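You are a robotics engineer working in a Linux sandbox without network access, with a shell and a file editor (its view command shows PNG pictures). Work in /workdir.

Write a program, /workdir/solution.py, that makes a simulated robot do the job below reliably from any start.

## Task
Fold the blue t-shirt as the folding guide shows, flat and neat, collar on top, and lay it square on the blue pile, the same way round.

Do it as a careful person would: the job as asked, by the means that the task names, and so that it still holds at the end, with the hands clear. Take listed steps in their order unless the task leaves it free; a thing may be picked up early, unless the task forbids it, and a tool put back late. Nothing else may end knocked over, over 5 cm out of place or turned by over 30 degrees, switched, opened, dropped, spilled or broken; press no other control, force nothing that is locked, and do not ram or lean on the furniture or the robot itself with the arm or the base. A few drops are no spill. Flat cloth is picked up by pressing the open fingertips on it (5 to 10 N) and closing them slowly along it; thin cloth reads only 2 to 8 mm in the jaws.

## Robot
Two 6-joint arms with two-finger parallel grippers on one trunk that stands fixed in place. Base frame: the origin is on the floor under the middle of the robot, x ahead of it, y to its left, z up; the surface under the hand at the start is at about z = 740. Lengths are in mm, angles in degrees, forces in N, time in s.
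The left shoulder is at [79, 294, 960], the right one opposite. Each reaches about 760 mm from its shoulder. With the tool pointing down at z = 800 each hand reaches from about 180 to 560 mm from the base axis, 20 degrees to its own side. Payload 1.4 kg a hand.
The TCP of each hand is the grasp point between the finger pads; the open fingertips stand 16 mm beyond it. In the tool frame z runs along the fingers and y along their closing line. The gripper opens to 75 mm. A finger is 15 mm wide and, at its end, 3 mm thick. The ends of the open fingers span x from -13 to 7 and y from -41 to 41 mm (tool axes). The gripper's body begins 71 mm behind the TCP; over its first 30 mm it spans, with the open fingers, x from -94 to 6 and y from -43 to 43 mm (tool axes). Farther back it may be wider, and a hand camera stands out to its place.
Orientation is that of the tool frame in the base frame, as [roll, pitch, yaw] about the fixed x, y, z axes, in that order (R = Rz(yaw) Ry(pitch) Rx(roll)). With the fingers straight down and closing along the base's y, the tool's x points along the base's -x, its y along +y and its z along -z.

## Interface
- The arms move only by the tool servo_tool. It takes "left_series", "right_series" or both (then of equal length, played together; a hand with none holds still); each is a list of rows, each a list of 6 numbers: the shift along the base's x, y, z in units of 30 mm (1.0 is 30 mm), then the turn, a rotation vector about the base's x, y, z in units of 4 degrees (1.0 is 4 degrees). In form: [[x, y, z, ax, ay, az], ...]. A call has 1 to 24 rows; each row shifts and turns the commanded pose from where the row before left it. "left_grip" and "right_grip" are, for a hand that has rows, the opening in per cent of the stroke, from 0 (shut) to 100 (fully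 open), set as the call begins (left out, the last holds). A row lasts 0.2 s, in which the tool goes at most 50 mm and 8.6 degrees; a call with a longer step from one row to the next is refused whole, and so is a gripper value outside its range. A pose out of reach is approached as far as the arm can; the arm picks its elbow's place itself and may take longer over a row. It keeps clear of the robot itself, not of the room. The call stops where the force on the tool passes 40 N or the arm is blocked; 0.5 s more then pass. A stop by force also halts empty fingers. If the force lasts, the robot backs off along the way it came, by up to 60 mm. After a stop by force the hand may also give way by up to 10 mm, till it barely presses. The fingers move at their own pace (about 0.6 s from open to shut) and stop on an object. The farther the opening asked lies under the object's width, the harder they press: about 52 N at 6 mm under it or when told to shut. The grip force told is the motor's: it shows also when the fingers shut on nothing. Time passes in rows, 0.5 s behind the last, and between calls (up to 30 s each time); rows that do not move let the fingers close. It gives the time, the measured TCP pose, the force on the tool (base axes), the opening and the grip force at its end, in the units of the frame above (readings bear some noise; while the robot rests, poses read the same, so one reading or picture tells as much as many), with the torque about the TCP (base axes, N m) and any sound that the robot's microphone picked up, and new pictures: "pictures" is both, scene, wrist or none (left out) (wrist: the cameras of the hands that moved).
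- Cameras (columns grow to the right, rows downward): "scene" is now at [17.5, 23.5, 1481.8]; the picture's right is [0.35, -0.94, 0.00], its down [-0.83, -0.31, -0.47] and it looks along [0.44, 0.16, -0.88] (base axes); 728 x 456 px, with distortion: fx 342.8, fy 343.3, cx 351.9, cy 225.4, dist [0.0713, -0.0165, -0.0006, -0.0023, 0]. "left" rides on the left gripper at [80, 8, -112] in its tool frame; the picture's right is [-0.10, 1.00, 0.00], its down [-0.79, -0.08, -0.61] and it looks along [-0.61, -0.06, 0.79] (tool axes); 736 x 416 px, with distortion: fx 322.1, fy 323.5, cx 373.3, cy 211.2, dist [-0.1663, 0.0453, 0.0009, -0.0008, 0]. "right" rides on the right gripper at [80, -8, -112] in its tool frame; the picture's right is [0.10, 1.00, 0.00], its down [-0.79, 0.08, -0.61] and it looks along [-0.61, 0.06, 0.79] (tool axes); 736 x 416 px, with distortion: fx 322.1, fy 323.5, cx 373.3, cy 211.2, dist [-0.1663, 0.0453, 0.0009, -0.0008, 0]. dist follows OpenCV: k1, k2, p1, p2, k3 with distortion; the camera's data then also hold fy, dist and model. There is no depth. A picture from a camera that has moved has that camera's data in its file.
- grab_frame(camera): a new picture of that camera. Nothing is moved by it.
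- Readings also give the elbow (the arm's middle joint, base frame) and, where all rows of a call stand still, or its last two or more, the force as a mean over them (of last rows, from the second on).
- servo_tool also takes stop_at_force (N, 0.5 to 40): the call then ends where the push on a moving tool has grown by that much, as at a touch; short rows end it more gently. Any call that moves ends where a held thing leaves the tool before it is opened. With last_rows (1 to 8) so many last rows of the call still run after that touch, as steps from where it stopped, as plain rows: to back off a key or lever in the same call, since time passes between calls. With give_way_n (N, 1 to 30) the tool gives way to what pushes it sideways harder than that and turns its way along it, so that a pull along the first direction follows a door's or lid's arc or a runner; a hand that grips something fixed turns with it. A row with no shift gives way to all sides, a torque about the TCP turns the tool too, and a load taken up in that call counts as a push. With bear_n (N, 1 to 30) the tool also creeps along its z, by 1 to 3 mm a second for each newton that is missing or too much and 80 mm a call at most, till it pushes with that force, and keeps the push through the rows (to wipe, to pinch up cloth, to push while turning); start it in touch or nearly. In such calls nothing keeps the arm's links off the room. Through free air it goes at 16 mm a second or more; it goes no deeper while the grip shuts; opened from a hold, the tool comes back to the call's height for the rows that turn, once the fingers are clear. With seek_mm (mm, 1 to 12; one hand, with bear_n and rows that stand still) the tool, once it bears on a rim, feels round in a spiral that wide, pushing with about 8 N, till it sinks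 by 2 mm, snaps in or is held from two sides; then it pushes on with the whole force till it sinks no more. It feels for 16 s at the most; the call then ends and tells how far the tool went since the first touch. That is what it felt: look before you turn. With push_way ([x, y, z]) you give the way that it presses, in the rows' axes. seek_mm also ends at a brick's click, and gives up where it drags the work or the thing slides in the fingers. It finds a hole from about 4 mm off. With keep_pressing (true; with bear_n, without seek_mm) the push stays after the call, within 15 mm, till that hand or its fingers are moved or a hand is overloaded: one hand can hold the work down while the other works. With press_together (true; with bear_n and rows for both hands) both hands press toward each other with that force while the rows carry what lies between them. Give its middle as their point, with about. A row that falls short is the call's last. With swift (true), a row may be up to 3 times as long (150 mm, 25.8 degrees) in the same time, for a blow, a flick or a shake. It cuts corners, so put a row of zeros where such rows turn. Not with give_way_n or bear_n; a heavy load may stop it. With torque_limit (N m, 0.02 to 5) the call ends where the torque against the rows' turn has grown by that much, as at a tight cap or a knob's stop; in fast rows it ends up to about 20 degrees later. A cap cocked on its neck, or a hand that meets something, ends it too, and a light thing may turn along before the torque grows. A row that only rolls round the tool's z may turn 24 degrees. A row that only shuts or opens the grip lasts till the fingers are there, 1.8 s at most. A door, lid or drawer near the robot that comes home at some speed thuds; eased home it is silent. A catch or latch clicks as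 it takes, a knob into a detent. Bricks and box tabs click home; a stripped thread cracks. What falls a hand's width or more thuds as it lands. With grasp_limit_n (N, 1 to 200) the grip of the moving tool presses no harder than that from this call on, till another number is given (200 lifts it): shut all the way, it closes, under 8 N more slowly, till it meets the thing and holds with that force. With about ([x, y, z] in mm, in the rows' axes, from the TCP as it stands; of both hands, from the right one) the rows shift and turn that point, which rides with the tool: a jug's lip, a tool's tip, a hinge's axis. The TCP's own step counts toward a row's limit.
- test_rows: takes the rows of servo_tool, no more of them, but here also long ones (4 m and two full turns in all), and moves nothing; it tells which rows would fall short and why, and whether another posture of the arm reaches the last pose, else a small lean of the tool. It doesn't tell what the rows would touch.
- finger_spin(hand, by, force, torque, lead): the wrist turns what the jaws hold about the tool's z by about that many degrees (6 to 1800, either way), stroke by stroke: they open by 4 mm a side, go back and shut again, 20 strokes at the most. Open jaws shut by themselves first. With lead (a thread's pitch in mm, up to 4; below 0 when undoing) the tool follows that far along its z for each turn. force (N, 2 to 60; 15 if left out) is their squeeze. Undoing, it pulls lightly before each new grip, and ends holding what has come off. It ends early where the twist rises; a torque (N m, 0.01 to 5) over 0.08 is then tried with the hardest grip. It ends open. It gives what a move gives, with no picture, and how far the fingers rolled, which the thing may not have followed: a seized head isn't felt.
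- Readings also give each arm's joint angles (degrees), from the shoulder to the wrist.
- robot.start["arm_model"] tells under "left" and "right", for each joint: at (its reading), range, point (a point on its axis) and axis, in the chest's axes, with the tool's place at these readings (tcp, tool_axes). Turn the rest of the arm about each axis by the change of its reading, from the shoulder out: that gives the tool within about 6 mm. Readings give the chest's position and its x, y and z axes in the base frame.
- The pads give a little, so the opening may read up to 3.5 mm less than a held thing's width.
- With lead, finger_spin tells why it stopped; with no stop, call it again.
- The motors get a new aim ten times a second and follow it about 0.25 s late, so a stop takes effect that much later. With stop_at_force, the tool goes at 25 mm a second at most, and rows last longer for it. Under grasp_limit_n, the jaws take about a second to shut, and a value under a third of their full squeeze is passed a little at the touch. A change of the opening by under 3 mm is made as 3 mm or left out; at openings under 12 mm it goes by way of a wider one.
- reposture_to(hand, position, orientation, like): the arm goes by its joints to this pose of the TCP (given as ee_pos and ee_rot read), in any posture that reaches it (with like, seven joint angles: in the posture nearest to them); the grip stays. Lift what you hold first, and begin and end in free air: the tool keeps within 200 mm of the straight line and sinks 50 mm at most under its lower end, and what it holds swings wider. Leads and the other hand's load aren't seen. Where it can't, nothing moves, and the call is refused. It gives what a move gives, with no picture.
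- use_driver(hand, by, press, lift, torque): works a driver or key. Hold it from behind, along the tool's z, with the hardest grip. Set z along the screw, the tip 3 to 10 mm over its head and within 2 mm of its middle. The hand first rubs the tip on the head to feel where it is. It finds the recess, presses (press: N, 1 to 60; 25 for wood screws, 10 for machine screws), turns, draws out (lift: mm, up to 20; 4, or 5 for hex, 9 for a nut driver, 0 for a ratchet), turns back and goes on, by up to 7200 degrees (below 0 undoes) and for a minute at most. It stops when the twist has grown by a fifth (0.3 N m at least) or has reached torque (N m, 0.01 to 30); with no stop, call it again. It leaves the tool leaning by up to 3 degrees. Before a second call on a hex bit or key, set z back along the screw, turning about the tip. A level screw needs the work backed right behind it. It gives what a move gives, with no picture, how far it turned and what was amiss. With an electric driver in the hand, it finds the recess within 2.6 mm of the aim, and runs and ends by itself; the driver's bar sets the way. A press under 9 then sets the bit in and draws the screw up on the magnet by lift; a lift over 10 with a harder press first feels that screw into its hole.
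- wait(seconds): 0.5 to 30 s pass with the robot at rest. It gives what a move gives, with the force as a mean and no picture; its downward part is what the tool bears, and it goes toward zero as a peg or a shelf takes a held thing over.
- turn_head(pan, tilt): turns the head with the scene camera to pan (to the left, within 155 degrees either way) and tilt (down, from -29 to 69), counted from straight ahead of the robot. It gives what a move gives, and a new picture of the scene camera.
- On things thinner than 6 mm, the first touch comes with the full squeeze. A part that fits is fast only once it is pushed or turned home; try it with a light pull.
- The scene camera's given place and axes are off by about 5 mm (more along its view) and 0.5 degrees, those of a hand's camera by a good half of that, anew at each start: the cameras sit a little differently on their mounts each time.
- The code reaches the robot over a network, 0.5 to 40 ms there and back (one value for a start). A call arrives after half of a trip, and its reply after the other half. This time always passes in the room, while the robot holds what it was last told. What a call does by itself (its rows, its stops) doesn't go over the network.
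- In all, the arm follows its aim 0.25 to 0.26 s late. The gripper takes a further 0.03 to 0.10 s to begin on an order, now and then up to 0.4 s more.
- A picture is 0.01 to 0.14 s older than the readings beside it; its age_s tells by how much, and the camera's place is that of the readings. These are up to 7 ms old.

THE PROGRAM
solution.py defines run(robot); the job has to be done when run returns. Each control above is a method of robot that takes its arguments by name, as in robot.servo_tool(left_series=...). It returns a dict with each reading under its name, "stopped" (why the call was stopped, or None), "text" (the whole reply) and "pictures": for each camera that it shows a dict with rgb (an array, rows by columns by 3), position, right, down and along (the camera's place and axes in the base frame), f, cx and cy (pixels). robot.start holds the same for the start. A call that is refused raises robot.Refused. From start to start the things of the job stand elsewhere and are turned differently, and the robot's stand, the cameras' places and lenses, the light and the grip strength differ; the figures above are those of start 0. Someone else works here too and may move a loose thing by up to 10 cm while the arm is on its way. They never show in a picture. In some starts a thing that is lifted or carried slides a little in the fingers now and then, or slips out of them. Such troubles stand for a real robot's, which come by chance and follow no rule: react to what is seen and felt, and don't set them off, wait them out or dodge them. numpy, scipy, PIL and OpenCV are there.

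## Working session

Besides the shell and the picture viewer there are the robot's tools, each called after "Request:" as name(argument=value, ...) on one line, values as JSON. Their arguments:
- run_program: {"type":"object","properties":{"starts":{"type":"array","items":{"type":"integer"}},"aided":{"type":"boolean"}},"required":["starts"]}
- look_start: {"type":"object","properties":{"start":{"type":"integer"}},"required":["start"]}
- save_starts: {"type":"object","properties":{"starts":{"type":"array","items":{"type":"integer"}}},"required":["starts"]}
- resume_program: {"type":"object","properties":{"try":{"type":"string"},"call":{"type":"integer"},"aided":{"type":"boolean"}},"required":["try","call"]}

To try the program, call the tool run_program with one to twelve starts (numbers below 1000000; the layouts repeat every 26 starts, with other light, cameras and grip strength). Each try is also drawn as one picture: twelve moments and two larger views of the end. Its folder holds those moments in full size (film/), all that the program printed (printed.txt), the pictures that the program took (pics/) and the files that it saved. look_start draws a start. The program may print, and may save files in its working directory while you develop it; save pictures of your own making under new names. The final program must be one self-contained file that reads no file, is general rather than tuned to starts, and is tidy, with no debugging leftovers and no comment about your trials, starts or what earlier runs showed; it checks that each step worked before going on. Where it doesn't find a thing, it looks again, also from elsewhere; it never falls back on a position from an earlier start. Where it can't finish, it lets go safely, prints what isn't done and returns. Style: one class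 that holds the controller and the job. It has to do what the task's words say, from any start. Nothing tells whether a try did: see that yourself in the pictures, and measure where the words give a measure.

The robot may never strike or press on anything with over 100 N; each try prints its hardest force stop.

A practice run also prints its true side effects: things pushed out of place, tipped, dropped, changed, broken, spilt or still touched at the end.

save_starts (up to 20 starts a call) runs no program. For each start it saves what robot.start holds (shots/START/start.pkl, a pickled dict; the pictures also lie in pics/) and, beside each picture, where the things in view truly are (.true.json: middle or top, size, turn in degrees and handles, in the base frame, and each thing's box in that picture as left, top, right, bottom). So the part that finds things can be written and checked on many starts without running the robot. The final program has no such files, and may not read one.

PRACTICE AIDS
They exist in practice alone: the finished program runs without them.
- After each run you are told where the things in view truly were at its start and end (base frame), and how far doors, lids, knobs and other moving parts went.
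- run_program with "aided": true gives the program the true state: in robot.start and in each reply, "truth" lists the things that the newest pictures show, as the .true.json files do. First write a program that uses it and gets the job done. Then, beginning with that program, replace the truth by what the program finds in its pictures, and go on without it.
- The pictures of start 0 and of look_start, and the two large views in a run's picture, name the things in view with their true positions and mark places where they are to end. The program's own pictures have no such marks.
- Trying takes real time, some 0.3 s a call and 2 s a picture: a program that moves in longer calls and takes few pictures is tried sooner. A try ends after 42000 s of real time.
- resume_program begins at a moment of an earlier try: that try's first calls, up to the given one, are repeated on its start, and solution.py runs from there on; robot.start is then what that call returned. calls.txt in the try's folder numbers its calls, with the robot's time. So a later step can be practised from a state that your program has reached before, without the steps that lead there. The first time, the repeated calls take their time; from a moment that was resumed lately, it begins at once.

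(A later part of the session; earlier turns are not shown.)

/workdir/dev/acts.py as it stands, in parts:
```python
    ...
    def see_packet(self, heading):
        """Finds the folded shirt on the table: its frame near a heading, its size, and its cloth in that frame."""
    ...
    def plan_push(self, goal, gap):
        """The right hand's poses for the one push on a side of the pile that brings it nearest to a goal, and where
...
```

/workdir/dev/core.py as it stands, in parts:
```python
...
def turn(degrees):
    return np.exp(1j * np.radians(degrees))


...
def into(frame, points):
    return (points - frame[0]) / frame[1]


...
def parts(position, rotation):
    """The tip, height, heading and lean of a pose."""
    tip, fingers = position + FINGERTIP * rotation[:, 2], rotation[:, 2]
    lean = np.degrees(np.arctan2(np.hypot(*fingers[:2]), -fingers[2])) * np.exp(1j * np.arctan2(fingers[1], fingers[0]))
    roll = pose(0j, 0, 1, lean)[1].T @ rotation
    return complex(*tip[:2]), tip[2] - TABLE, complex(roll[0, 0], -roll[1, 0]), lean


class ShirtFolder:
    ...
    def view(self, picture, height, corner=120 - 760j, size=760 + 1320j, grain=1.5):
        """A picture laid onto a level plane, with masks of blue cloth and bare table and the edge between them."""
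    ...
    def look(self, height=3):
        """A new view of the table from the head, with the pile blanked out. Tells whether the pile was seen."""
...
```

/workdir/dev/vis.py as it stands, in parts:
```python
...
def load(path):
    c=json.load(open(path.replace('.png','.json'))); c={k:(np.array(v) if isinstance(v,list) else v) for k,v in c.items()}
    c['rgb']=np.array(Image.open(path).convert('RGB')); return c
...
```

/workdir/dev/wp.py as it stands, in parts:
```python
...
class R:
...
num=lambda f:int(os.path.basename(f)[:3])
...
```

View /tmp/l.png

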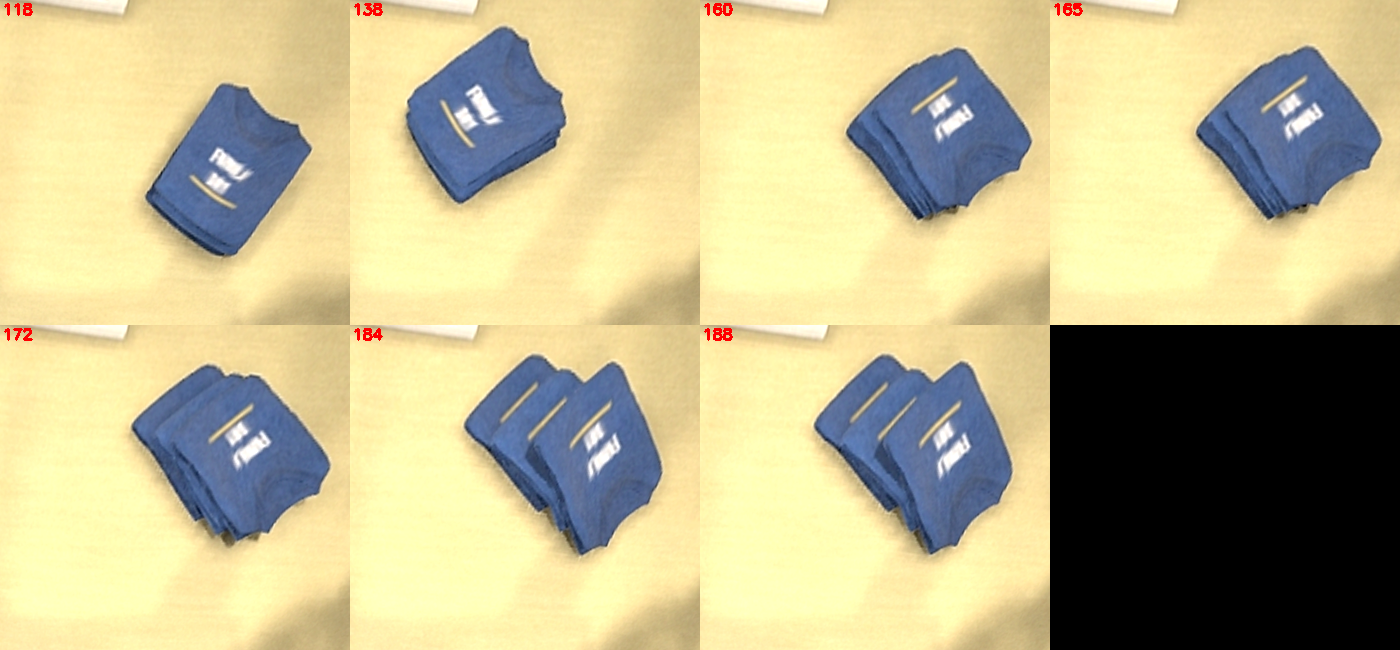

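```bash
cd /workdir; for d in runs/*_start*; do n=${d##*start}; if [ $((n%26)) = 22 ]; then echo -n "$d "; fi; done; echo; grep -v "^[0-9]* look" runs/110_start932/log.txt | awk '/turn_round/{f=1} f' | grep -v "park\|touch\|pinch\|lay_on\|locate\|take_end\|turn_round" | cut -c1-150 | head -70
```

```text
runs/051_start22 runs/061_start724 runs/063_start750 runs/071_start802 runs/072_start828 runs/074_start828 runs/075_start828 runs/076_start828 runs/079_start906 runs/080_start906 runs/100_start906 runs/101_start932 runs/110_start932 runs/111_start958 
pile 463,-433 -35deg True
packet 332,127 173deg (225+178j)
STAGE shift_pile call 93 real 1495
plan 456,-188 16deg goal 413,-200 4deg
94 push r t 130.4 [ 413.7 -577.7  882.4] off [-2.1 -0.5  0.6] F [-0.8, 0.7, 0.1] cop - w 75.0  
95 push r t 132.1 [ 410.2 -573.5  763.2] off [-0.6  0.3  2.2] F [-1.9, 1.9, 0.9] cop - w 75.0  
98 push r t 136.6 [ 529.  -476.2  771.5] off [ 1.4 -1.7  1.2] F [3.0, -2.0, -0.5] cop - w 75.0  
99 push r t 137.3 [ 527.5 -475.3  767.9] off [ 0.2 -0.8  1.3] F [1.9, -0.8, 0.4] cop - w 75.0  
105 push r t 143.7 [ 554.  -374.9  769.8] off [ 3.  -0.9  0.7] F [3.2, -0.7, -0.7] cop - w 75.0  
106 push r t 144.4 [ 552.8 -374.4  768. ] off [ 2.  -0.3  1.3] F [-0.6, 0.7, 0.5] cop - w 75.0  
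111 push r t 149.8 [ 530.2 -292.1  767.2] off [ 2.3 -0.4 -0. ] F [-5.2, -0.1, 1.1] cop - w 75.0  
112 push r t 151.5 [ 534.1 -290.1  893. ] off [ 0.1 -0.9 -1.8] F [-0.5, -0.7, -0.7] cop - w 75.0  
FELT [ 0.   0.  -0.5] True
pile 482,-175 16deg True
plan 486,-189 16deg goal 413,-200 4deg
plan 457,-410 -7deg goal 413,-400 4deg
115 push r t 159.7 [479.9 -25.2 886.9] off [ 1.3  1.6 -0.3] F [-4.2, -3.3, -0.5] cop - w 75.0  
116 push r t 161.4 [474.1 -27.8 769.4] off [ 1.7 -0.1  1.8] F [-1.9, -2.2, 0.9] cop - w 75.0  
121 push r t 167.1 [ 535.5 -139.6  773.3] off [2.4 0.5 1.4] F [-4.2, -1.9, 0.2] cop - w 75.0  
122 push r t 167.8 [ 534.9 -140.   769. ] off [2.  0.1 2.7] F [1.6, 1.2, 1.0] cop - w 75.0  
126 push r t 172.3 [ 533.5 -225.5  770.1] off [ 2.2 -1.1  1.9] F [3.0, 0.9, -0.5] cop - w 75.0  
127 push r t 173.0 [ 531.4 -224.4  765. ] off [ 0.3 -0.1  1.3] F [-3.5, -1.2, 0.9] cop - w 75.0  
133 push r t 179.0 [ 501.7 -294.6  764.3] off [2.1 0.9 0.9] F [-4.6, -0.5, 0.8] cop - w 75.0  
134 push r t 180.7 [ 505.5 -296.1  890.8] off [ 0.3  0.5 -0.7] F [2.8, -0.2, -0.9] cop - w 75.0  
FELT [0.  0.  0.1] True
pile 454,-411 -14deg True
plan 427,-192 8deg goal 413,-200 4deg
137 push r t 187.6 [ 455.4 -560.2  887.2] off [ 1.7 -0.6  3.2] F [-3.8, 3.4, -0.4] cop - w 75.0  
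138 push r t 189.3 [ 450.7 -558.8  766. ] off [3.1 0.2 3.6] F [-4.1, 3.4, 0.9] cop - w 75.0  
143 push r t 194.9 [ 502.8 -453.   767. ] off [ 1.7 -0.7  0.4] F [-2.8, 2.0, 1.0] cop - w 75.0  
144 push r t 195.6 [ 502.6 -453.   764.7] off [ 1.7 -0.7  1.3] F [-0.5, -0.7, 0.8] cop - w 75.0  
150 push r t 201.5 [ 500.7 -374.7  766.6] off [ 1.8 -0.7  1.8] F [-0.9, 0.7, -0.3] cop - w 75.0  
151 push r t 202.2 [ 498.7 -374.5  762.7] off [-0.2 -0.5  2.6] F [-4.6, 2.3, 0.6] cop - w 75.0  
156 push r t 207.3 [ 473.9 -308.6  765.6] off [ 2.2 -2.1  0.7] F [-3.9, 1.7, 0.9] cop - w 75.0  
157 push r t 209.1 [ 476.1 -309.   887.2] off [ 2.6 -2.9 -0.4] F [3.2, -0.8, -0.1] cop - w 75.0  
FELT [0.  0.  0.7] True
pile 436,-189 5deg True
pile 436,-189 6deg True
packet 332,127 173deg (225+178j)
171 carry_taut.carry l t 229.5 [ 566.1  -84.2 1069.7] off [-0.1 -1.2  0.3] F [-5.2, 2.2, -3.5] cop - w 4.8  
171 carry_taut.carry r t 229.5 [ 581.7 -251.2 1066.7] off [ 1.   0.1 -6.5] F [-5.7, 1.7, -2.1] cop - w 4.9  
172 carry_taut.carry l t 230.3 [ 565.3  -83.2 1064.2] off [-0.6 -3.2 -5.2] F [5.5, -4.2, 1.5] cop - w 4.8  
172 carry_taut.carry r t 230.3 [ 579.9 -253.  1065.5] off [-1.1  1.2 -7.7] F [3.9, 0.7, 1.9] cop - w 4.9  
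173 carry_taut.carry l t 231.3 [ 565.8  -81.  1064.3] off [ 0.2 -4.  -5.1] F [4.3, -4.6, 2.3] cop - w 4.8  
173 carry_taut.carry r t 231.3 [ 580.3 -253.9 1067.7] off [-1.   3.3 -5.5] F [3.9, 3.0, 1.1] cop - w 4.9  
174 carry_taut.carry l t 234.6 [ 361.9 -113.   837. ] off [ 5.2 -6.2  0.3] F [1.2, -2.0, 1.1] cop - w 4.8  
174 carry_taut.carry r t 234.6 [ 373.9 -281.   833.2] off [ 0.2  1.3 -3.6] F [3.0, 0.5, -0.6] cop - w 4.9  
pile 436,-189 6deg MISS [ 8. -5.  0.]
pile 436,-189 6deg MISS [10. -3.  1.]
pile 436,-189 6deg MISS [ 3. -1.  3.]
pile 436,-189 6deg MISS [-0. -0.  2.]
pile 436,-189 6deg MISS [ 1. -1.  2.]
pile 453,-197 6deg True
STAGE shift_pile call 186 real 2191
plan 427,-430 -32deg goal 463,-433 -35deg
187 push r t 249.8 [428.5 -45.3 876.9] off [-0.6  0.4 -4.1] F [3.5, 2.9, 0.2] cop - w 74.7  
188 push r t 251.5 [424.5 -47.1 761.8] off [ 0.6 -2.1 -3.9] F [-3.0, -2.2, 1.4] cop - w 74.7  
193 push r t 256.9 [ 433.7 -154.1  764.5] off [ 1.4 -1.1 -4.8] F [-1.8, -2.1, 0.9] cop - w 74.7  
194 push r t 257.6 [ 433.1 -154.8  762.4] off [ 0.8 -1.8 -4. ] F [-2.0, -1.9, -0.4] cop - w 74.7  
198 push r t 262.1 [ 463.8 -234.3  767.4] off [ 1.9  0.1 -3.5] F [-3.1, -1.6, 1.0] cop - w 74.7  
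199 push r t 262.8 [ 462.6 -235.1  760.9] off [ 0.7 -0.7 -4.2] F [-0.5, 0.9, 1.1] cop - w 74.7  
204 push r t 268.3 [ 494.7 -332.8  765.6] off [ 3.4 -3.  -3.5] F [-3.4, -0.1, 0.3] cop - w 74.7  
205 push r t 270.0 [ 495.  -334.1  881.5] off [ 0.7 -1.3 -8.5] F [-1.1, 0.4, -1.0] cop - w 74.7  
FELT [0.  0.  2.7] True
pile 426,-427 -37deg True
plan 435,-415 -37deg goal 463,-433 -35deg
208 push r t 276.2 [ 339.2 -544.3  872.1] off [ 0.9 -0.9 -3.6] F [-1.1, -0.3, 0.2] cop - w 74.7  
209 push r t 277.9 [ 338.9 -546.3  761.1] off [ 0.6 -2.9 -4.1] F [0.0, 1.1, 1.5] cop - w 74.7  
212 push r t 281.5 [ 358.1 -521.2  764.4] off [ 1.  -2.5 -3.8] F [-0.3, 1.5, 0.3] cop - w 74.7  
213 push r t 282.2 [ 357.4 -521.3  762.5] off [ 0.3 -2.6 -3. ] F [-1.1, 1.8, 0.4] cop - w 74.7  
```

```bash
cd /workdir/dev; cat p4.py | head -80; timeout 550 python3 pr2.py ../runs/111_start9{54,55,57,59,60,63,64,67} 2>&1 | cut -c1-250
```

```text
def run(robot):
    b=Dev(robot); b.run(); b.note('UPPERMOST',np.round(b.uppermost[0]),round(np.angle(b.uppermost[1],deg=True)))
    if b.pile_height>PILE_HEIGHT: inspect(b)
954 home 479,-362 3 >(436,-193 11) 440,-195 14 | up 17,0 4 >(476,-365 5) 479,-361 4
955 home 330,-522 -30 >(321,-203 3) 332,-207 4 | up 20,-5 0 >(317,-520 -28) 341,-520 -29
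957 home 410,-448 -7 >(363,-199 6) 358,-199 12 >(361,-214 4) 362,-220 3 | up 21,-7 3 >(392,-447 -8) 418,-439 -3
959 home 374,-428 25 >(314,-203 -10) 316,-221 -3 | up 11,-6 -4 >(372,-435 19) 378,-426 22
960 home 331,-421 -8 >(324,-200 -8) 337,-197 -8 | up 15,-2 -5 >(331,-419 -8) 325,-422 -15
963 home 441,-238 6 >(436,-191 6) 437,-182 12 | up 17,-12 5 >(445,-236 6) 445,-226 6
964 home 472,-463 -2 >(428,-198 1) 466,-375 10 >(427,-196 10) 427,-183 16 | up 13,-3 -6 >(471,-466 2) 474,-454 -1
967 home 489,-409 23 >(432,-194 12) 485,-415 21 >(426,-200 10) 425,-200 12 | up 13,-7 0 >(491,-413 23) 489,-415 18
```

```bash
cd /workdir/dev; cat score.py; cat ck.py; timeout 550 python3 wp.py ../runs/111_* 2>&1 | cut -c1-250
```

```text
"""score.py dirs: the true outline against the top slab, at each look from the laying on"""
import sys,numpy as np,ast
def sc(l):
    a,b=l.split(' look ')[1].split(' PILE '); t=ast.literal_eval(a); P=ast.literal_eval(b)
    if not t or not P: return 'unseen'
    o=complex(*P[0][0]); h=np.exp(1j*np.radians(P[0][1]+90))
    C=np.array([(complex(*c[:2])-o)/h for c in t['corners']]); m=C.mean()
    C=C[np.argsort(np.angle((C-m)))]  # near right, far right, far left, near left
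    ax=(C[1]+C[2]-C[0]-C[3])/2; ay=(C[2]+C[3]-C[0]-C[1])/2
    n=((complex(*t['neck'][:2])-o)/h-m)/(ax/abs(ax))
    far=max(C.real.max(),((complex(*t['neck'][:2])-o)/h).real+9)-114.5; near=-114.5-C.real.min(); L=C.imag.max()-94.5; R=-94.5-C.imag.min(); ln=abs(ax)/2+n.real+9
    bad=max(abs(far),abs(near),abs(L),abs(R),abs(ln-225),abs(abs(ay)-185),abs(n.imag))
    return '%3dx%3d y %3d rot %3d far %3d near %3d L %3d R %3d neck %3d worst %2d top %d'%(ln,abs(ay),m.imag,np.angle(ax,deg=True),far,near,L,R,n.imag,bad,t['top_z'])
if __name__=='__main__':
  al='-a' in sys.argv
  for d in [a for a in sys.argv[1:] if a[0]!='-']:
    T=open(d+'/log.txt').read()
    if 'STAGE lay_on_pile' not in T: print(d[-12:],'not laid'); continue
    L=[l for l in T.split('STAGE lay_on_pile')[1].split('\n') if ' look ' in l]
    for l in (L[1:] if al else L[-1:]): print(d[-12:],l.split()[0],sc(l))
"""ck.py rundirs: replay the last check"""
import sys,glob,os; sys.path.insert(0,'/workdir/dev')
from wp import S,R,num,load,np
def one(d):
    r=R(); f=S.ShirtFolder(r)
    Ls=set(map(num,glob.glob(d+'/pics/*_left.png'))); Rs=set(map(num,glob.glob(d+'/pics/*_right.png')))
    F=sorted(glob.glob(d+'/pics/*_scene.png')); n=sorted(Ls&Rs)[-1]
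    r.pic=load([p for p in F if num(p)<n][-1]); f.look(); f.look(); bare=f.view(r.pic,65).edge
    G=[p for p in F if num(p)>n]; k=[i for i in range(1,len(G)) if num(G[i])==num(G[i-1])+1]
    if not k: return d[-3:]+' -'
    r.pic=load(G[k[0]]); m=''
    try: f.check_laid(bare)
    except S.Failed as e: m=' '+str(e)
    e=S.into(f.pile,f.view(r.pic,65).edge); e=e.imag[(abs(e.real-40)<80)&(abs(e.imag)<200)]
    return '%s:%d,%d%s'%(d[-3:],e.max(),e.min(),m)
if __name__=='__main__':
    from multiprocessing import Pool
    print(' | '.join(Pool(2).map(one,sys.argv[1:])))
954 18 260,73 L[74 76] L[75 78 81 87 88 91] R[76 78] R[78 81 84 86 79 82] L[74 78 82 87 89 91]
955 19 223,-77 L[73 77] L[72 77 83 86 86 80] R[84 88] R[80 85 91 94 96 96] L[73 76 81 82 79 70]
956 20 248,93 L[83 92] L[83 89 86 82 77 71] R[85 88] R[78 79 82 81 77 74] L[86 92 89 86 81 74]
957 21 236,8 L[81 88] L[80 87 90 91 89 86] R[86 91] R[84 88 90 89 85 79] L[79 86 88 91 90 86]
958 22 253,-42 L[80 82] L[82 83 88 90 88 86] R[84 87] R[85 88 91 88 85 82] L[79 82 88 91 88 86]
959 23 218,22 L[80 88] L[80 88 91 94 94 93] R[80 83] R[83 86 90 95 88 99] L[76 83 87 89 88 85]
960 24 239,-7 L[71 74] L[70 73 78 79 80 85] R[88 87] R[85 85 89 90 86 86] L[69 71 77 80 82 86]
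961 25 237,17 L[81 85] L[82 85 86 85 85 87] R[77 78] R[72 76 78 83 80 87] L[85 89 91 91 92 93]
963 1 291,69 L[84 90] L[81 86 88 86 85 87] R[79 82] R[85 87] R[89 92 92 87 83 80] L[68 75 80 81 84 86]
964 2 220,-57 L[83 89] L[80 85 84 86 86 88] R[86 89] R[89 92 98 102 102 103] L[67 74 74 76 75 73]
965 3 231,124 L[87 90] L[86 89 90 88 83 82] R[77 81] R[79 82 83 83 82 80] L[87 91 92 89 85 82]
967 5 218,-65 L[72 78] L[72 78 86 91 92 85] R[75 81] R[75 79] R[75 81 84 88 83 80] L[73 80 87 93 92 88]
```

```bash
cd /workdir/dev; cat ua.py ul.py rep.py; python3 ua.py ../runs/111_start9{60,54,63}; python3 ul.py ../runs/111_start9{60,54,63}
```

```text
"""ua.py dirs: stage views of runs without log: after left side, strip, packet, spun packet"""
import sys,pickle; sys.path.insert(0,'/workdir/dev')
from rep import *
ns={}; exec(open('/workdir/dev/core.py').read()+open('/workdir/dev/acts.py').read(),ns)
class R:
    start=pickle.load(open('/workdir/shots/0/start.pkl','rb'))
    def grab_frame(s,camera): return {'pictures':{'scene':load(s.f)}}
rows=[]
for d in sys.argv[1:]:
    r=R(); b=ns['ShirtFolder'](r)
    fs=sorted(glob.glob(d+'/pics/*.png')); both=sorted({f[:-9] for f in fs if f.endswith('_left.png') and f[:-9]+'_right.png' in fs and '000_' not in f})
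    S=[f for f in fs if f.endswith('scene.png')]
    r.f=S[2]; b.look(); b.find_shirt(); h=b.shirt[1]
    st=[f for f in S if f<both[0]][-1]; pk=[f for f in S if f>both[0]][1]; sp=[f for f in S if f<both[-1]][-1]
    T=[]
    r.f=st; b.see_packet(h); T.append(box(crop(st,b.packet.frame,743,480,260,1.5),440,180,1.5))
    for f,hh in((pk,h),(sp,-1)):
        r.f=f; b.see_packet(hh); T.append(box(crop(f,b.packet.frame,750,320,250,1),220,180,1))
    t=np.ascontiguousarray(np.hstack(T)); cv2.putText(t,d[-3:],(2,14),0,0.5,(255,0,0),2); rows.append(t)
if len(rows)%2: rows.append(rows[0]*0)
Image.fromarray(np.vstack([np.hstack(rows[i:i+2]) for i in range(0,len(rows),2)])).save('/tmp/l.png')
"""ul.py dirs: what an un-aided run saw while laying"""
import sys,glob,os,importlib.util
from rep import *
from types import SimpleNamespace as NS
sp=importlib.util.spec_from_file_location('sol','/workdir/solution.py'); m=importlib.util.module_from_spec(sp); sp.loader.exec_module(m)
rows=[]
for d in sys.argv[1:]:
    s=m.ShirtFolder.__new__(m.ShirtFolder); s.pile=None; s.pile_height=60; s.uppermost=0j,1
    num=lambda f:int(os.path.basename(f)[:3])
    n=max(map(num,glob.glob(d+'/pics/*_left.png'))); F=sorted(glob.glob(d+'/pics/*_scene.png')); cur=[None]
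    s.robot=NS(grab_frame=lambda camera:{'pictures':{'scene':load(cur[0])}})
    cur[0]=[f for f in F if num(f)<n][-1]; s.look(); P=s.pile; bare=s.view(s.scene.picture,65).edge; out=[]; T=[]
    for f in [f for f in F if num(f)>n][:9]:
        cur[0]=f; r=s.collar_miss(bare)
        if r==(0,0,0): break
        out.append('%d:%d,%d,%d'%(num(f),*r)); T.append(box(crop(f,P,805,300,280,1.7),225,185,1.7))
    print(d[-3:],'%d,%d %d'%(P[0].real,P[0].imag,np.angle(P[1],deg=True)),*out)
    T=(T+[T[0]*0]*9)[:9]; t=np.ascontiguousarray(np.hstack(T)); cv2.putText(t,d[-3:],(2,14),0,0.5,(255,0,0),2); rows.append(t)
Image.fromarray(np.vstack(rows[:7])).save('/tmp/a.png')
"""rep.py out rundirs: strip, packet, spun packet, laid, end (top views) and the last wrist picture"""
import sys,os,glob,re; sys.path.insert(0,'/workdir/dev')
from vis import *
def looks(d):
    fs=[f for f in sorted(glob.glob(d+'/pics/*_scene.png')) if not glob.glob(f[:-9]+'[lr]*.png') and '000_' not in f]
    calls=[l.split()[-1] for l in open(d+'/calls.txt') if l.split()[-1] in('grab_frame','turn_head')]
    calls=calls[len(calls)-len(fs):]
    fs=[f for f,c in zip(fs,calls) if c=='grab_frame']
    out=[]; st=None; fs=fs[-sum(l.startswith('pile ') for l in open(d+'/log.txt')):]
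    for l in open(d+'/log.txt'):
        w=l.split()
        if w[0]=='STAGE': st=w[1]
        elif w[0]=='pile': out.append(dict(stage=st,f=fs[len(out)] if len(out)<len(fs) else None,pile=w[1:3]))
        elif w[0] in('shirt','packet') and out: out[-1][w[0]]=w[1:4]
    return out
def fr(w): x,y=map(float,w[0].split(',')); return complex(x,y),np.exp(1j*np.radians(float(w[1][:-3])))
def crop(f,frame,z,L,W,s,mid=0):
    c=load(f); g=np.arange(L/2,-L/2,-s)[:,None]+1j*np.arange(W/2,-W/2,-s); P=frame[0]+frame[1]*(g+mid)
    uv=project(c,np.stack([P.real,P.imag,np.full(P.shape,z)],-1)).astype(np.float32)
    t=cv2.remap(c['rgb'],uv[...,0],uv[...,1],cv2.INTER_CUBIC).astype(float)
    return np.ascontiguousarray((255*((t*150/np.median(t[t.shape[0]//3:-t.shape[0]//3,t.shape[1]//3:-t.shape[1]//3,2])).clip(0,255)/255)**0.9).astype(np.uint8))
def box(t,L,W,s):
    h,w=t.shape[:2]; cv2.rectangle(t,(int(w/2-W/2/s),int(h/2-L/2/s)),(int(w/2+W/2/s),int(h/2+L/2/s)),(255,0,0),1); return t
if __name__=='__main__':
    rows=[]; H=300
    for d in sys.argv[2:]:
        L=looks(d); r=[]
        def last(f):
            x=[l for l in L if f(l)]; return x[-1] if x else None
        l=last(lambda l:'shirt' in l); r.append(crop(l['f'],fr(l['shirt']),743,510,306,1.7,220) if l else np.zeros((H,180,3),np.uint8))
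        for st in('fold_hem','lay_on_pile'):
            l=last(lambda l:'packet' in l and l['stage']==st); r.append(box(crop(l['f'],fr(l['packet']),750,300,250,1),220,180,1) if l else np.zeros((H,250,3),np.uint8))
        l=last(lambda l:'packet' not in l and l['stage']=='lay_on_pile')
        r.append(box(crop(l['f'],fr(L[L.index(l)-1]['pile']),815,300,250,1),225,185,1) if l else np.zeros((H,250,3),np.uint8))
        f=sorted(glob.glob(d+'/pics/*_[lr]*.png'))[-1]; t=np.array(Image.open(f).convert('RGB').rotate(180))[116:,168:568].astype(float)
        r.append((255*(t/255*1.3)**0.75).clip(0,255).astype(np.uint8))
        r=np.ascontiguousarray(np.hstack([x[:H] for x in r])); cv2.putText(r,d.split('runs/')[-1],(2,14),0,0.5,(255,0,0),2); rows.append(r)
    Image.fromarray(np.vstack(rows)).save(sys.argv[1])
960 337,-196 -8 188:6,11,7 190:8,10,0 192:1,6,2 194:-2,5,0 198:-2,4,0 199:-2,4,0
954 439,-193 12 154:11,8,8 156:-1,2,4 160:-1,2,4 161:-1,2,4
963 437,-180 9 179:6,-9,-9 181:7,-6,-5 183:9,-3,-3 185:5,-13,-2 187:0,-11,0 189:0,-8,1 191:-2,-4,3 195:-3,-5,3 196:-3,-5,3
```

View /tmp/l.png

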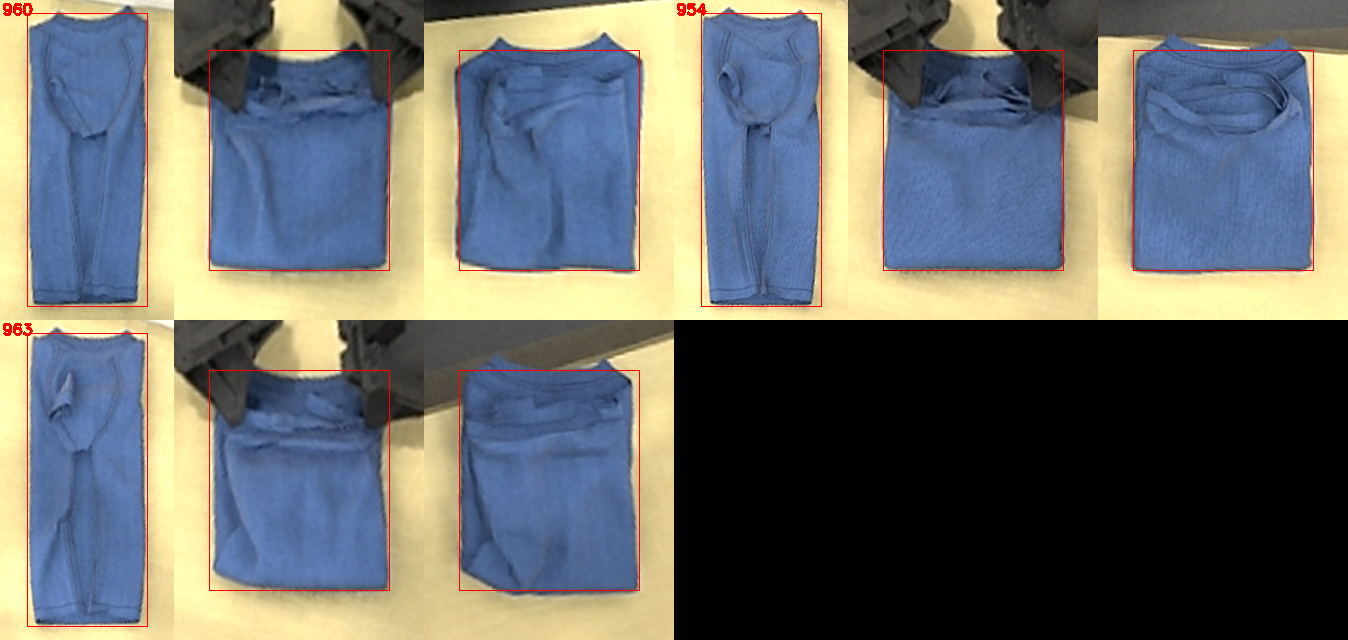

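View /tmp/a.png

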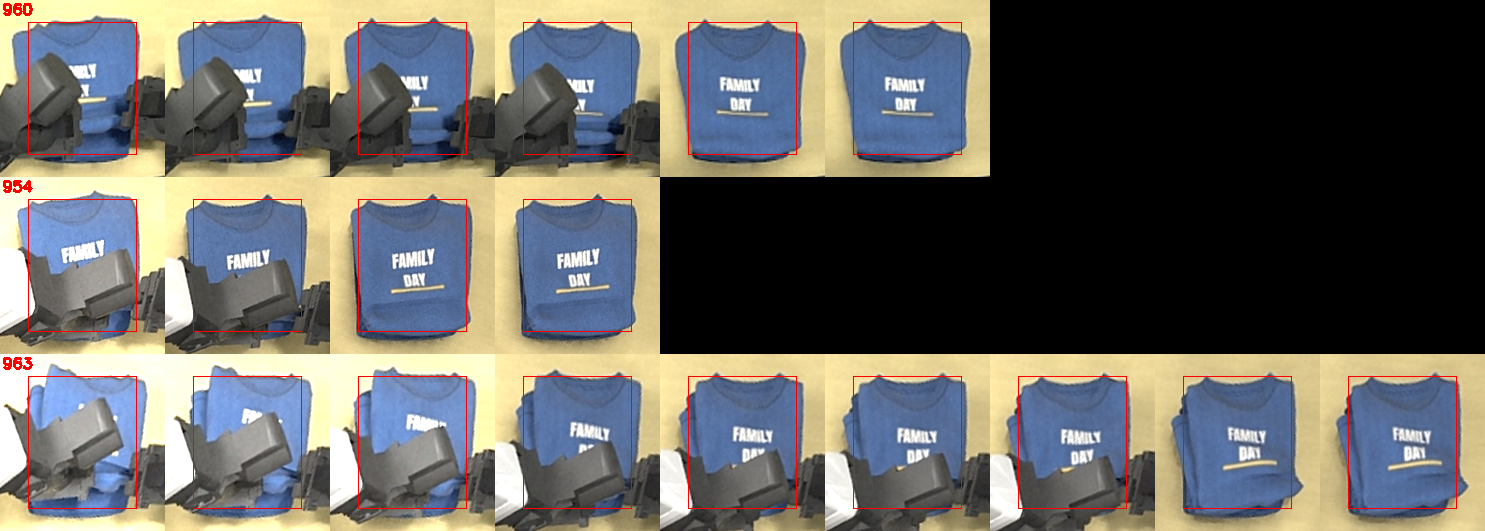

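```bash
cd /workdir/dev; grep " look " ../runs/110_start953/log.txt | tail -1 | cut -c1-900; python3 -c "
import json,glob
f=glob.glob('/workdir/shots/0/pics/*scene.true.json')[0]
t=json.load(open(f))
for x in (t if isinstance(t,list) else t.get('things',t)): print(str(x)[:700])
" | head -8
cat > wd.py <<'E'
"""wd.py dirs: widths of the turned packet and of the laid shirt (left,right at several stations)"""
import sys,glob,os,pickle; sys.path.insert(0,'/workdir/dev')
from wp import S,R,num,load,np
def one(d):
  try:
    r=R(); f=S.ShirtFolder(r)
    Ls=set(map(num,glob.glob(d+'/pics/*_left.png'))); Rs=set(map(num,glob.glob(d+'/pics/*_right.png')))
    F=sorted(glob.glob(d+'/pics/*_scene.png')); n=sorted(Ls&Rs)[-1]
    r.pic=load([p for p in F if num(p)<n][-1]); f.look(); f.see_packet(-1); bare=f.view(r.pic,65).edge
    c=f.packet.cloth; pk=[(int(c.imag[abs(c.real-u)<4].max()),int(c.imag[abs(c.real-u)<4].min())) for u in (-80,0,60)]
    G=[p for p in F if num(p)>n]; k=[i for i in range(1,len(G)) if num(G[i])==num(G[i-1])+1]
    if not k: return None
    def prof(pic):
        v=f.view(pic,70); e=S.into(f.pile,v.edge); e=e[abs(e.imag)<200]
        return [(int(e.imag[abs(e.real-u)<5].max(initial=0)),int(e.imag[abs(e.real-u)<5].min(initial=0))) for u in (-80,0,60,75)]
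    b=prof(r.pic)
    return d[-3:],pk,b,prof(load(G[k[0]]))
  except Exception as e: return None
if __name__=='__main__':
    from multiprocessing import Pool
    res=[x for x in Pool(3).map(one,sys.argv[1:]) if x]; pickle.dump(res,open('/tmp/wd.pkl','wb'))
    for n,pk,b,p in res: print(n,[a-b for a,b in pk],'bare',b[2:],'laid',p[1:],p[2][0]-p[2][1])
E
nproc; timeout 560 python3 wd.py ../runs/{101,105,108,110,111}_start*
```

```text
210 look {'centre': [302.0, -288.0, 817.0], 'corners': [[214.0, -198.0, 819.0], [224.0, -380.0, 829.0], [421.0, -387.0, 807.0], [413.0, -187.0, 808.0]], 'top_z': 843.0, 'own_corners': [[382.0, -261.0, 807.0], [349.0, -321.0, 807.0], [345.0, -248.0, 818.0], [353.0, -319.0, 806.0]], 'neck': [429.0, -295.0, 804.0]} PILE [([330.0, -285.0], -90.0), ([337.0, -291.0], -89.0), ([341.0, -288.0], -89.0)]
{'name': 'blue t-shirt', 'centre': [562.0, 113.0, 742.0], 'corners': [[316.0, -31.0, 742.0], [653.0, -148.0, 743.0], [699.0, 354.0, 743.0], [347.0, 300.0, 742.0]], 'top_z': 748.0, 'own_corners': [[316.0, -31.0, 742.0], [347.0, 300.0, 742.0], [699.0, 354.0, 743.0], [653.0, -148.0, 743.0]], 'lies_open': 1.0, 'neck': [764.0, 95.0, 742.0], 'box': [297, 118, 468, 280]}
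{'name': 'folded blue t-shirt', 'centre': [414.0, -334.0, 792.0], 'size': [189.0, 229.0, 21.0], 'yaw': -110.0, 'tilt': 0, 'foot_top_z': [782.0, 802.0], 'box': [522, 226, 639, 346]}
{'name': 'folded blue t-shirt', 'centre': [413.0, -345.0, 771.0], 'size': [189.0, 229.0, 21.0], 'yaw': -109.0, 'tilt': 0, 'foot_top_z': [758.0, 783.0], 'box': [520, 291, 610, 349]}
{'name': 'folded blue t-shirt', 'centre': [420.0, -339.0, 750.0], 'size': [189.0, 229.0, 21.0], 'yaw': -112.0, 'tilt': 0, 'foot_top_z': [738.0, 762.0], 'box': [514, 232, 590, 346]}
2
922 [182, 173, 174] bare [(94, -78), (92, -77)] laid [(95, -91), (96, -87), (98, -84)] 183
923 [182, 180, 186] bare [(96, -77), (94, -76)] laid [(105, -96), (103, -102), (94, -99)] 205
924 [174, 171, 178] bare [(93, -81), (92, -80)] laid [(93, -86), (97, -93), (98, -94)] 190
925 [193, 200, 193] bare [(95, -79), (93, -79)] laid [(114, -97), (97, -105), (97, -104)] 202
926 [150, 152, 161] bare [(95, -78), (92, -76)] laid [(91, -81), (95, -82), (92, -84)] 177
927 [176, 176, 177] bare [(91, -78), (89, -77)] laid [(96, -89), (96, -94), (95, -95)] 190
929 [180, 177, 182] bare [(95, -78), (92, -78)] laid [(95, -98), (98, -103), (98, -102)] 201
930 [174, 176, 171] bare [(94, -80), (94, -79)] laid [(93, -88), (94, -89), (93, -89)] 183
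931 [183, 183, 176] bare [(95, -76), (90, -74)] laid [(96, -86), (93, -86), (92, -85)] 179
932 [181, 178, 167] bare [(98, -78), (93, -78)] laid [(98, -81), (96, -85), (93, -85)] 181
933 [181, 181, 182] bare [(92, -77), (91, -76)] laid [(93, -94), (100, -95), (100, -95)] 195
928 [172, 166, 160] bare [(98, -77), (94, -76)] laid [(99, -87), (97, -90), (96, -88)] 187
934 [175, 170, 181] bare [(92, -78), (92, -78)] laid [(93, -91), (107, -92), (107, -93)] 199
935 [184, 177, 172] bare [(199, -78), (92, -77)] laid [(93, -98), (92, -99), (92, -97)] 191
936 [179, 182, 191] bare [(99, -77), (93, -76)] laid [(99, -99), (99, -96), (96, -96)] 195
937 [189, 187, 185] bare [(95, -78), (93, -78)] laid [(100, -100), (103, -103), (95, -104)] 206
938 [183, 180, 181] bare [(99, -77), (95, -77)] laid [(103, -99), (100, -100), (98, -99)] 200
939 [168, 163, 163] bare [(97, -78), (92, -77)] laid [(97, -86), (98, -87), (98, -85)] 185
941 [180, 176, 170] bare [(103, -76), (93, -75)] laid [(103, -97), (103, -92), (98, -93)] 195
942 [183, 184, 178] bare [(96, -76), (94, -74)] laid [(99, -90), (97, -91), (99, -89)] 188
943 [174, 175, 170] bare [(93, -75), (89, -73)] laid [(96, -94), (100, -94), (101, -95)] 194
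944 [171, 172, 172] bare [(94, -78), (92, -76)] laid [(105, -90), (108, -97), (94, -98)] 205
945 [178, 178, 174] bare [(100, -77), (93, -77)] laid [(105, -89), (107, -96), (105, -97)] 203
946 [187, 182, 175] bare [(94, -79), (92, -78)] laid [(92, -95), (94, -92), (92, -90)] 186
947 [180, 178, 180] bare [(95, -80), (92, -79)] laid [(93, -87), (96, -90), (95, -88)] 186
948 [177, 170, 163] bare [(93, -79), (89, -78)] laid [(91, -89), (93, -91), (94, -90)] 184
949 [177, 177, 178] bare [(82, -187), (77, -92)] laid [(107, -199), (108, -185), (106, -103)] 293
950 [172, 171, 180] bare [(94, -78), (93, -77)] laid [(93, -79), (96, -85), (98, -83)] 181
951 [188, 186, 183] bare [(94, -79), (91, -77)] laid [(94, -88), (94, -92), (93, -93)] 186
952 [173, 182, 185] bare [(98, -82), (95, -81)] laid [(95, -99), (100, -103), (99, -99)] 203
953 [189, 184, 183] bare [(96, -79), (95, -80)] laid [(118, -108), (133, -108), (131, -106)] 241
962 [171, 171, 171] bare [(96, -78), (93, -78)] laid [(98, -88), (96, -92), (95, -90)] 188
966 [189, 183, 186] bare [(92, -78), (91, -77)] laid [(93, -95), (94, -95), (94, -93)] 189
992 [185, 177, 184] bare [(95, -77), (94, -76)] laid [(95, -84), (97, -90), (96, -84)] 187
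900 [167, 171, 178] bare [(94, -77), (91, -77)] laid [(92, -88), (99, -92), (100, -92)] 191
923 [166, 173, 173] bare [(96, -77), (95, -75)] laid [(100, -98), (104, -104), (102, -101)] 208
932 [183, 179, 173] bare [(96, -78), (93, -78)] laid [(100, -91), (96, -90), (93, -88)] 186
938 [183, 178, 177] bare [(99, -76), (96, -76)] laid [(99, -88), (100, -95), (99, -94)] 195
941 [179, 183, 184] bare [(100, -77), (92, -76)] laid [(101, -101), (100, -101), (96, -101)] 201
942 [178, 176, 175] bare [(94, -76), (92, -75)] laid [(98, -86), (101, -90), (101, -89)] 191
944 [187, 181, 179] bare [(95, -77), (94, -76)] laid [(96, -93), (95, -90), (93, -88)] 185
946 [179, 176, 173] bare [(93, -80), (92, -79)] laid [(91, -91), (92, -92), (91, -91)] 184
949 [176, 167, 168] bare [(94, -75), (92, -74)] laid [(100, -92), (99, -97), (97, -97)] 196
952 [180, 178, 180] bare [(97, -83), (93, -83)] laid [(94, -95), (97, -102), (96, -100)] 199
953 [184, 187, 185] bare [(95, -80), (93, -79)] laid [(94, -99), (99, -104), (99, -105)] 203
954 [179, 176, 174] bare [(100, -79), (95, -78)] laid [(100, -94), (104, -96), (105, -96)] 200
955 [175, 175, 171] bare [(96, -76), (92, -75)] laid [(95, -98), (97, -99), (98, -99)] 196
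956 [175, 161, 162] bare [(93, -81), (92, -80)] laid [(91, -81), (93, -81), (91, -80)] 174
957 [181, 178, 170] bare [(97, -78), (94, -77)] laid [(98, -96), (97, -94), (94, -92)] 191
959 [187, 190, 189] bare [(94, -78), (93, -77)] laid [(98, -96), (99, -96), (99, -95)] 195
960 [177, 178, 186] bare [(92, -80), (90, -79)] laid [(104, -97), (112, -103), (112, -100)] 215
961 [181, 192, 184] bare [(193, -80), (94, -79)] laid [(94, -98), (95, -101), (94, -100)] 196
963 [176, 169, 168] bare [(96, -78), (92, -78)] laid [(109, -93), (95, -94), (93, -93)] 189
964 [181, 180, 175] bare [(96, -76), (93, -75)] laid [(97, -96), (97, -101), (96, -101)] 198
965 [179, 172, 165] bare [(97, -78), (92, -78)] laid [(97, -88), (97, -88), (94, -87)] 185
967 [185, 178, 173] bare [(103, -78), (97, -78)] laid [(103, -101), (103, -101), (97, -99)] 204
```

```bash
cd /workdir/dev; ls *.py | tr '\n' ' '; cat mk.sh; cat dev.py 2>/dev/null | head -70; cat > pl3.py <<'E'
import sys,glob,json; sys.path.insert(0,'/workdir/dev')
from wp import S,R,np
fr=lambda f:'%d,%d %d'%(f[0].real,f[0].imag,round(np.angle(f[1],deg=True)))
L={}
for d in sorted(glob.glob('/workdir/shots/*')):
    n=int(d.split('/')[-1])
    for p in glob.glob(d+'/pics/*.true.json'):
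        t=json.load(open(p)); t=t if isinstance(t,list) else t.get('things',t)
        for x in t:
            if x['name'].startswith('folded blue') and x['centre'][2]>785: L[n%26]=(complex(*x['centre'][:2]),S.turn(x['yaw']+90))
if __name__=='__main__':
  for k,home in sorted(L.items(),key=lambda kv:kv[1][0].real):
    f=S.ShirtFolder(R()); f.pile=home
    x=np.clip(home[0].real-50,320,430); goal=(x-200j,S.turn(np.interp(x,[320,400,430],[-5,0,8])))
    o=[]
    for g in (goal,home):
        poses,end=f.plan_push(g,54); P=[S.parts(*q) for st in poses[1] for q in st]
        side=max(abs((p[3]/p[2]).imag) for p in P); out=max((p[3]/p[2]).real for p in P)
        o.append('-> %s side %d out %d'%(fr(end),side,out)); f.pile=end; f.pile_height=82
    print(k,fr(home),*o)
E
python3 pl3.py
```

```text
a30.py acts.py acts_old.py acts_v10.py acts_v11.py acts_v12.py acts_v13.py acts_v14.py acts_v15.py acts_v16.py acts_v17.py acts_v18.py acts_v19.py acts_v2.py acts_v3.py acts_v4.py acts_v5.py acts_v6.py acts_v7.py acts_v8.py acts_v9.py bot2.py ck.py cm.py cm2.py core.py core_v10.py core_v11.py core_v12.py core_v13.py core_v14.py core_v15.py core_v16.py core_v17.py core_v18.py core_v19.py core_v3.py core_v4.py core_v5.py core_v6.py core_v7.py core_v8.py core_v9.py crop.py ct.py devtail.py dry.py dry2.py e1.py e10.py e11.py e12.py e13.py e14.py e15.py e16.py e17.py e18.py e19.py e2.py e20.py e21.py e22.py e23.py e24.py e25.py e26.py e27.py e28.py e29.py e3.py e30.py e4.py e5.py e6.py e7.py e8.py e9.py ed.py ends.py fake.py fe.py fin.py fp.py fp2.py fp3.py fs.py fs2.py ft.py g2.py gd.py gw.py hc.py hem.py hm.py hm2.py hm3.py kin.py lay.py lib.py mont.py neck.py nk.py off.py off2.py p1.py p2.py p3.py p4.py p5.py p6.py p7.py p8.py p9.py pf.py pinches.py pk.py pks.py pr.py pr2.py pu.py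 rep.py rl.py score.py see.py seq.py sh.py sheet.py side.py sl.py slv.py sq2.py sq3.py stack.py strips.py sw.py t1.py t2.py t3.py t4.py tops.py topv.py tu.py tv.py tz.py ua.py ul.py vis.py wd.py wp.py zoom.py cd /workdir/dev; cat core.py acts.py devtail.py "$@" > ../solution.py
10 292,-367 -1 -> 316,-202 -1 side 0 out -11 -> 292,-367 -1 side 0 out -11
20 303,-322 13 -> 307,-195 -6 side 0 out -11 -> 303,-322 13 side 0 out -11
15 306,-451 -3 -> 319,-196 -3 side 0 out -11 -> 306,-451 -3 side 0 out -11
25 317,-274 5 -> 317,-203 -6 side 0 out -11 -> 317,-274 5 side 0 out -11
3 318,-203 5 -> 317,-188 -2 side 0 out -11 -> 318,-203 5 side 0 out -11
19 329,-523 -29 -> 319,-203 4 side 0 out -11 -> 329,-523 -29 side 0 out -11
16 330,-466 9 -> 319,-195 -5 side 0 out -11 -> 330,-465 9 side 0 out -11
17 330,-279 6 -> 325,-200 -6 side 0 out -11 -> 330,-279 6 side 0 out -11
9 330,-359 -9 -> 324,-200 -1 side 0 out -11 -> 330,-359 -9 side 0 out -11
24 338,-425 -8 -> 329,-195 -8 side 0 out -11 -> 338,-425 -8 side 0 out -11
23 374,-425 25 -> 320,-193 1 side 0 out -11 -> 374,-425 25 side 0 out -11
7 377,-356 -14 -> 372,-190 3 side 0 out -11 -> 377,-356 -14 side 0 out -11
8 400,-483 -29 -> 398,-178 2 side 0 out -11 -> 400,-483 -29 side 0 out -11
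11 410,-320 6 -> 391,-194 0 side 0 out -11 -> 410,-320 6 side 0 out -11
0 414,-334 -20 -> 415,-200 7 side 0 out -11 -> 414,-334 -20 side 0 out -11
21 416,-446 -8 -> 373,-196 5 side 2 out -10 -> 416,-445 -8 side 0 out -11
14 417,-363 14 -> 379,-201 -3 side 0 out -11 -> 417,-363 14 side 0 out -11
12 418,-345 -3 -> 398,-195 5 side 0 out -11 -> 418,-345 -3 side 0 out -11
1 438,-241 5 -> 433,-194 5 side 0 out -11 -> 438,-241 5 side 0 out -11
4 449,-331 25 -> 399,-198 4 side 4 out -7 -> 449,-331 25 side 0 out -11
22 465,-432 -35 -> 457,-187 16 side 10 out -8 -> 465,-432 -35 side 6 out -8
18 479,-363 2 -> 436,-193 11 side 8 out -7 -> 479,-363 2 side 0 out -11
2 481,-470 -1 -> 435,-203 13 side 15 out -1 -> 481,-470 -1 side 0 out -11
13 482,-486 7 -> 426,-204 7 side 17 out 4 -> 482,-486 7 side 0 out -11
5 490,-410 22 -> 427,-196 11 side 13 out 3 -> 490,-410 22 side 0 out -11
6 490,-494 -3 -> 424,-208 12 side 19 out 1 -> 490,-494 -3 side 0 out -11
```

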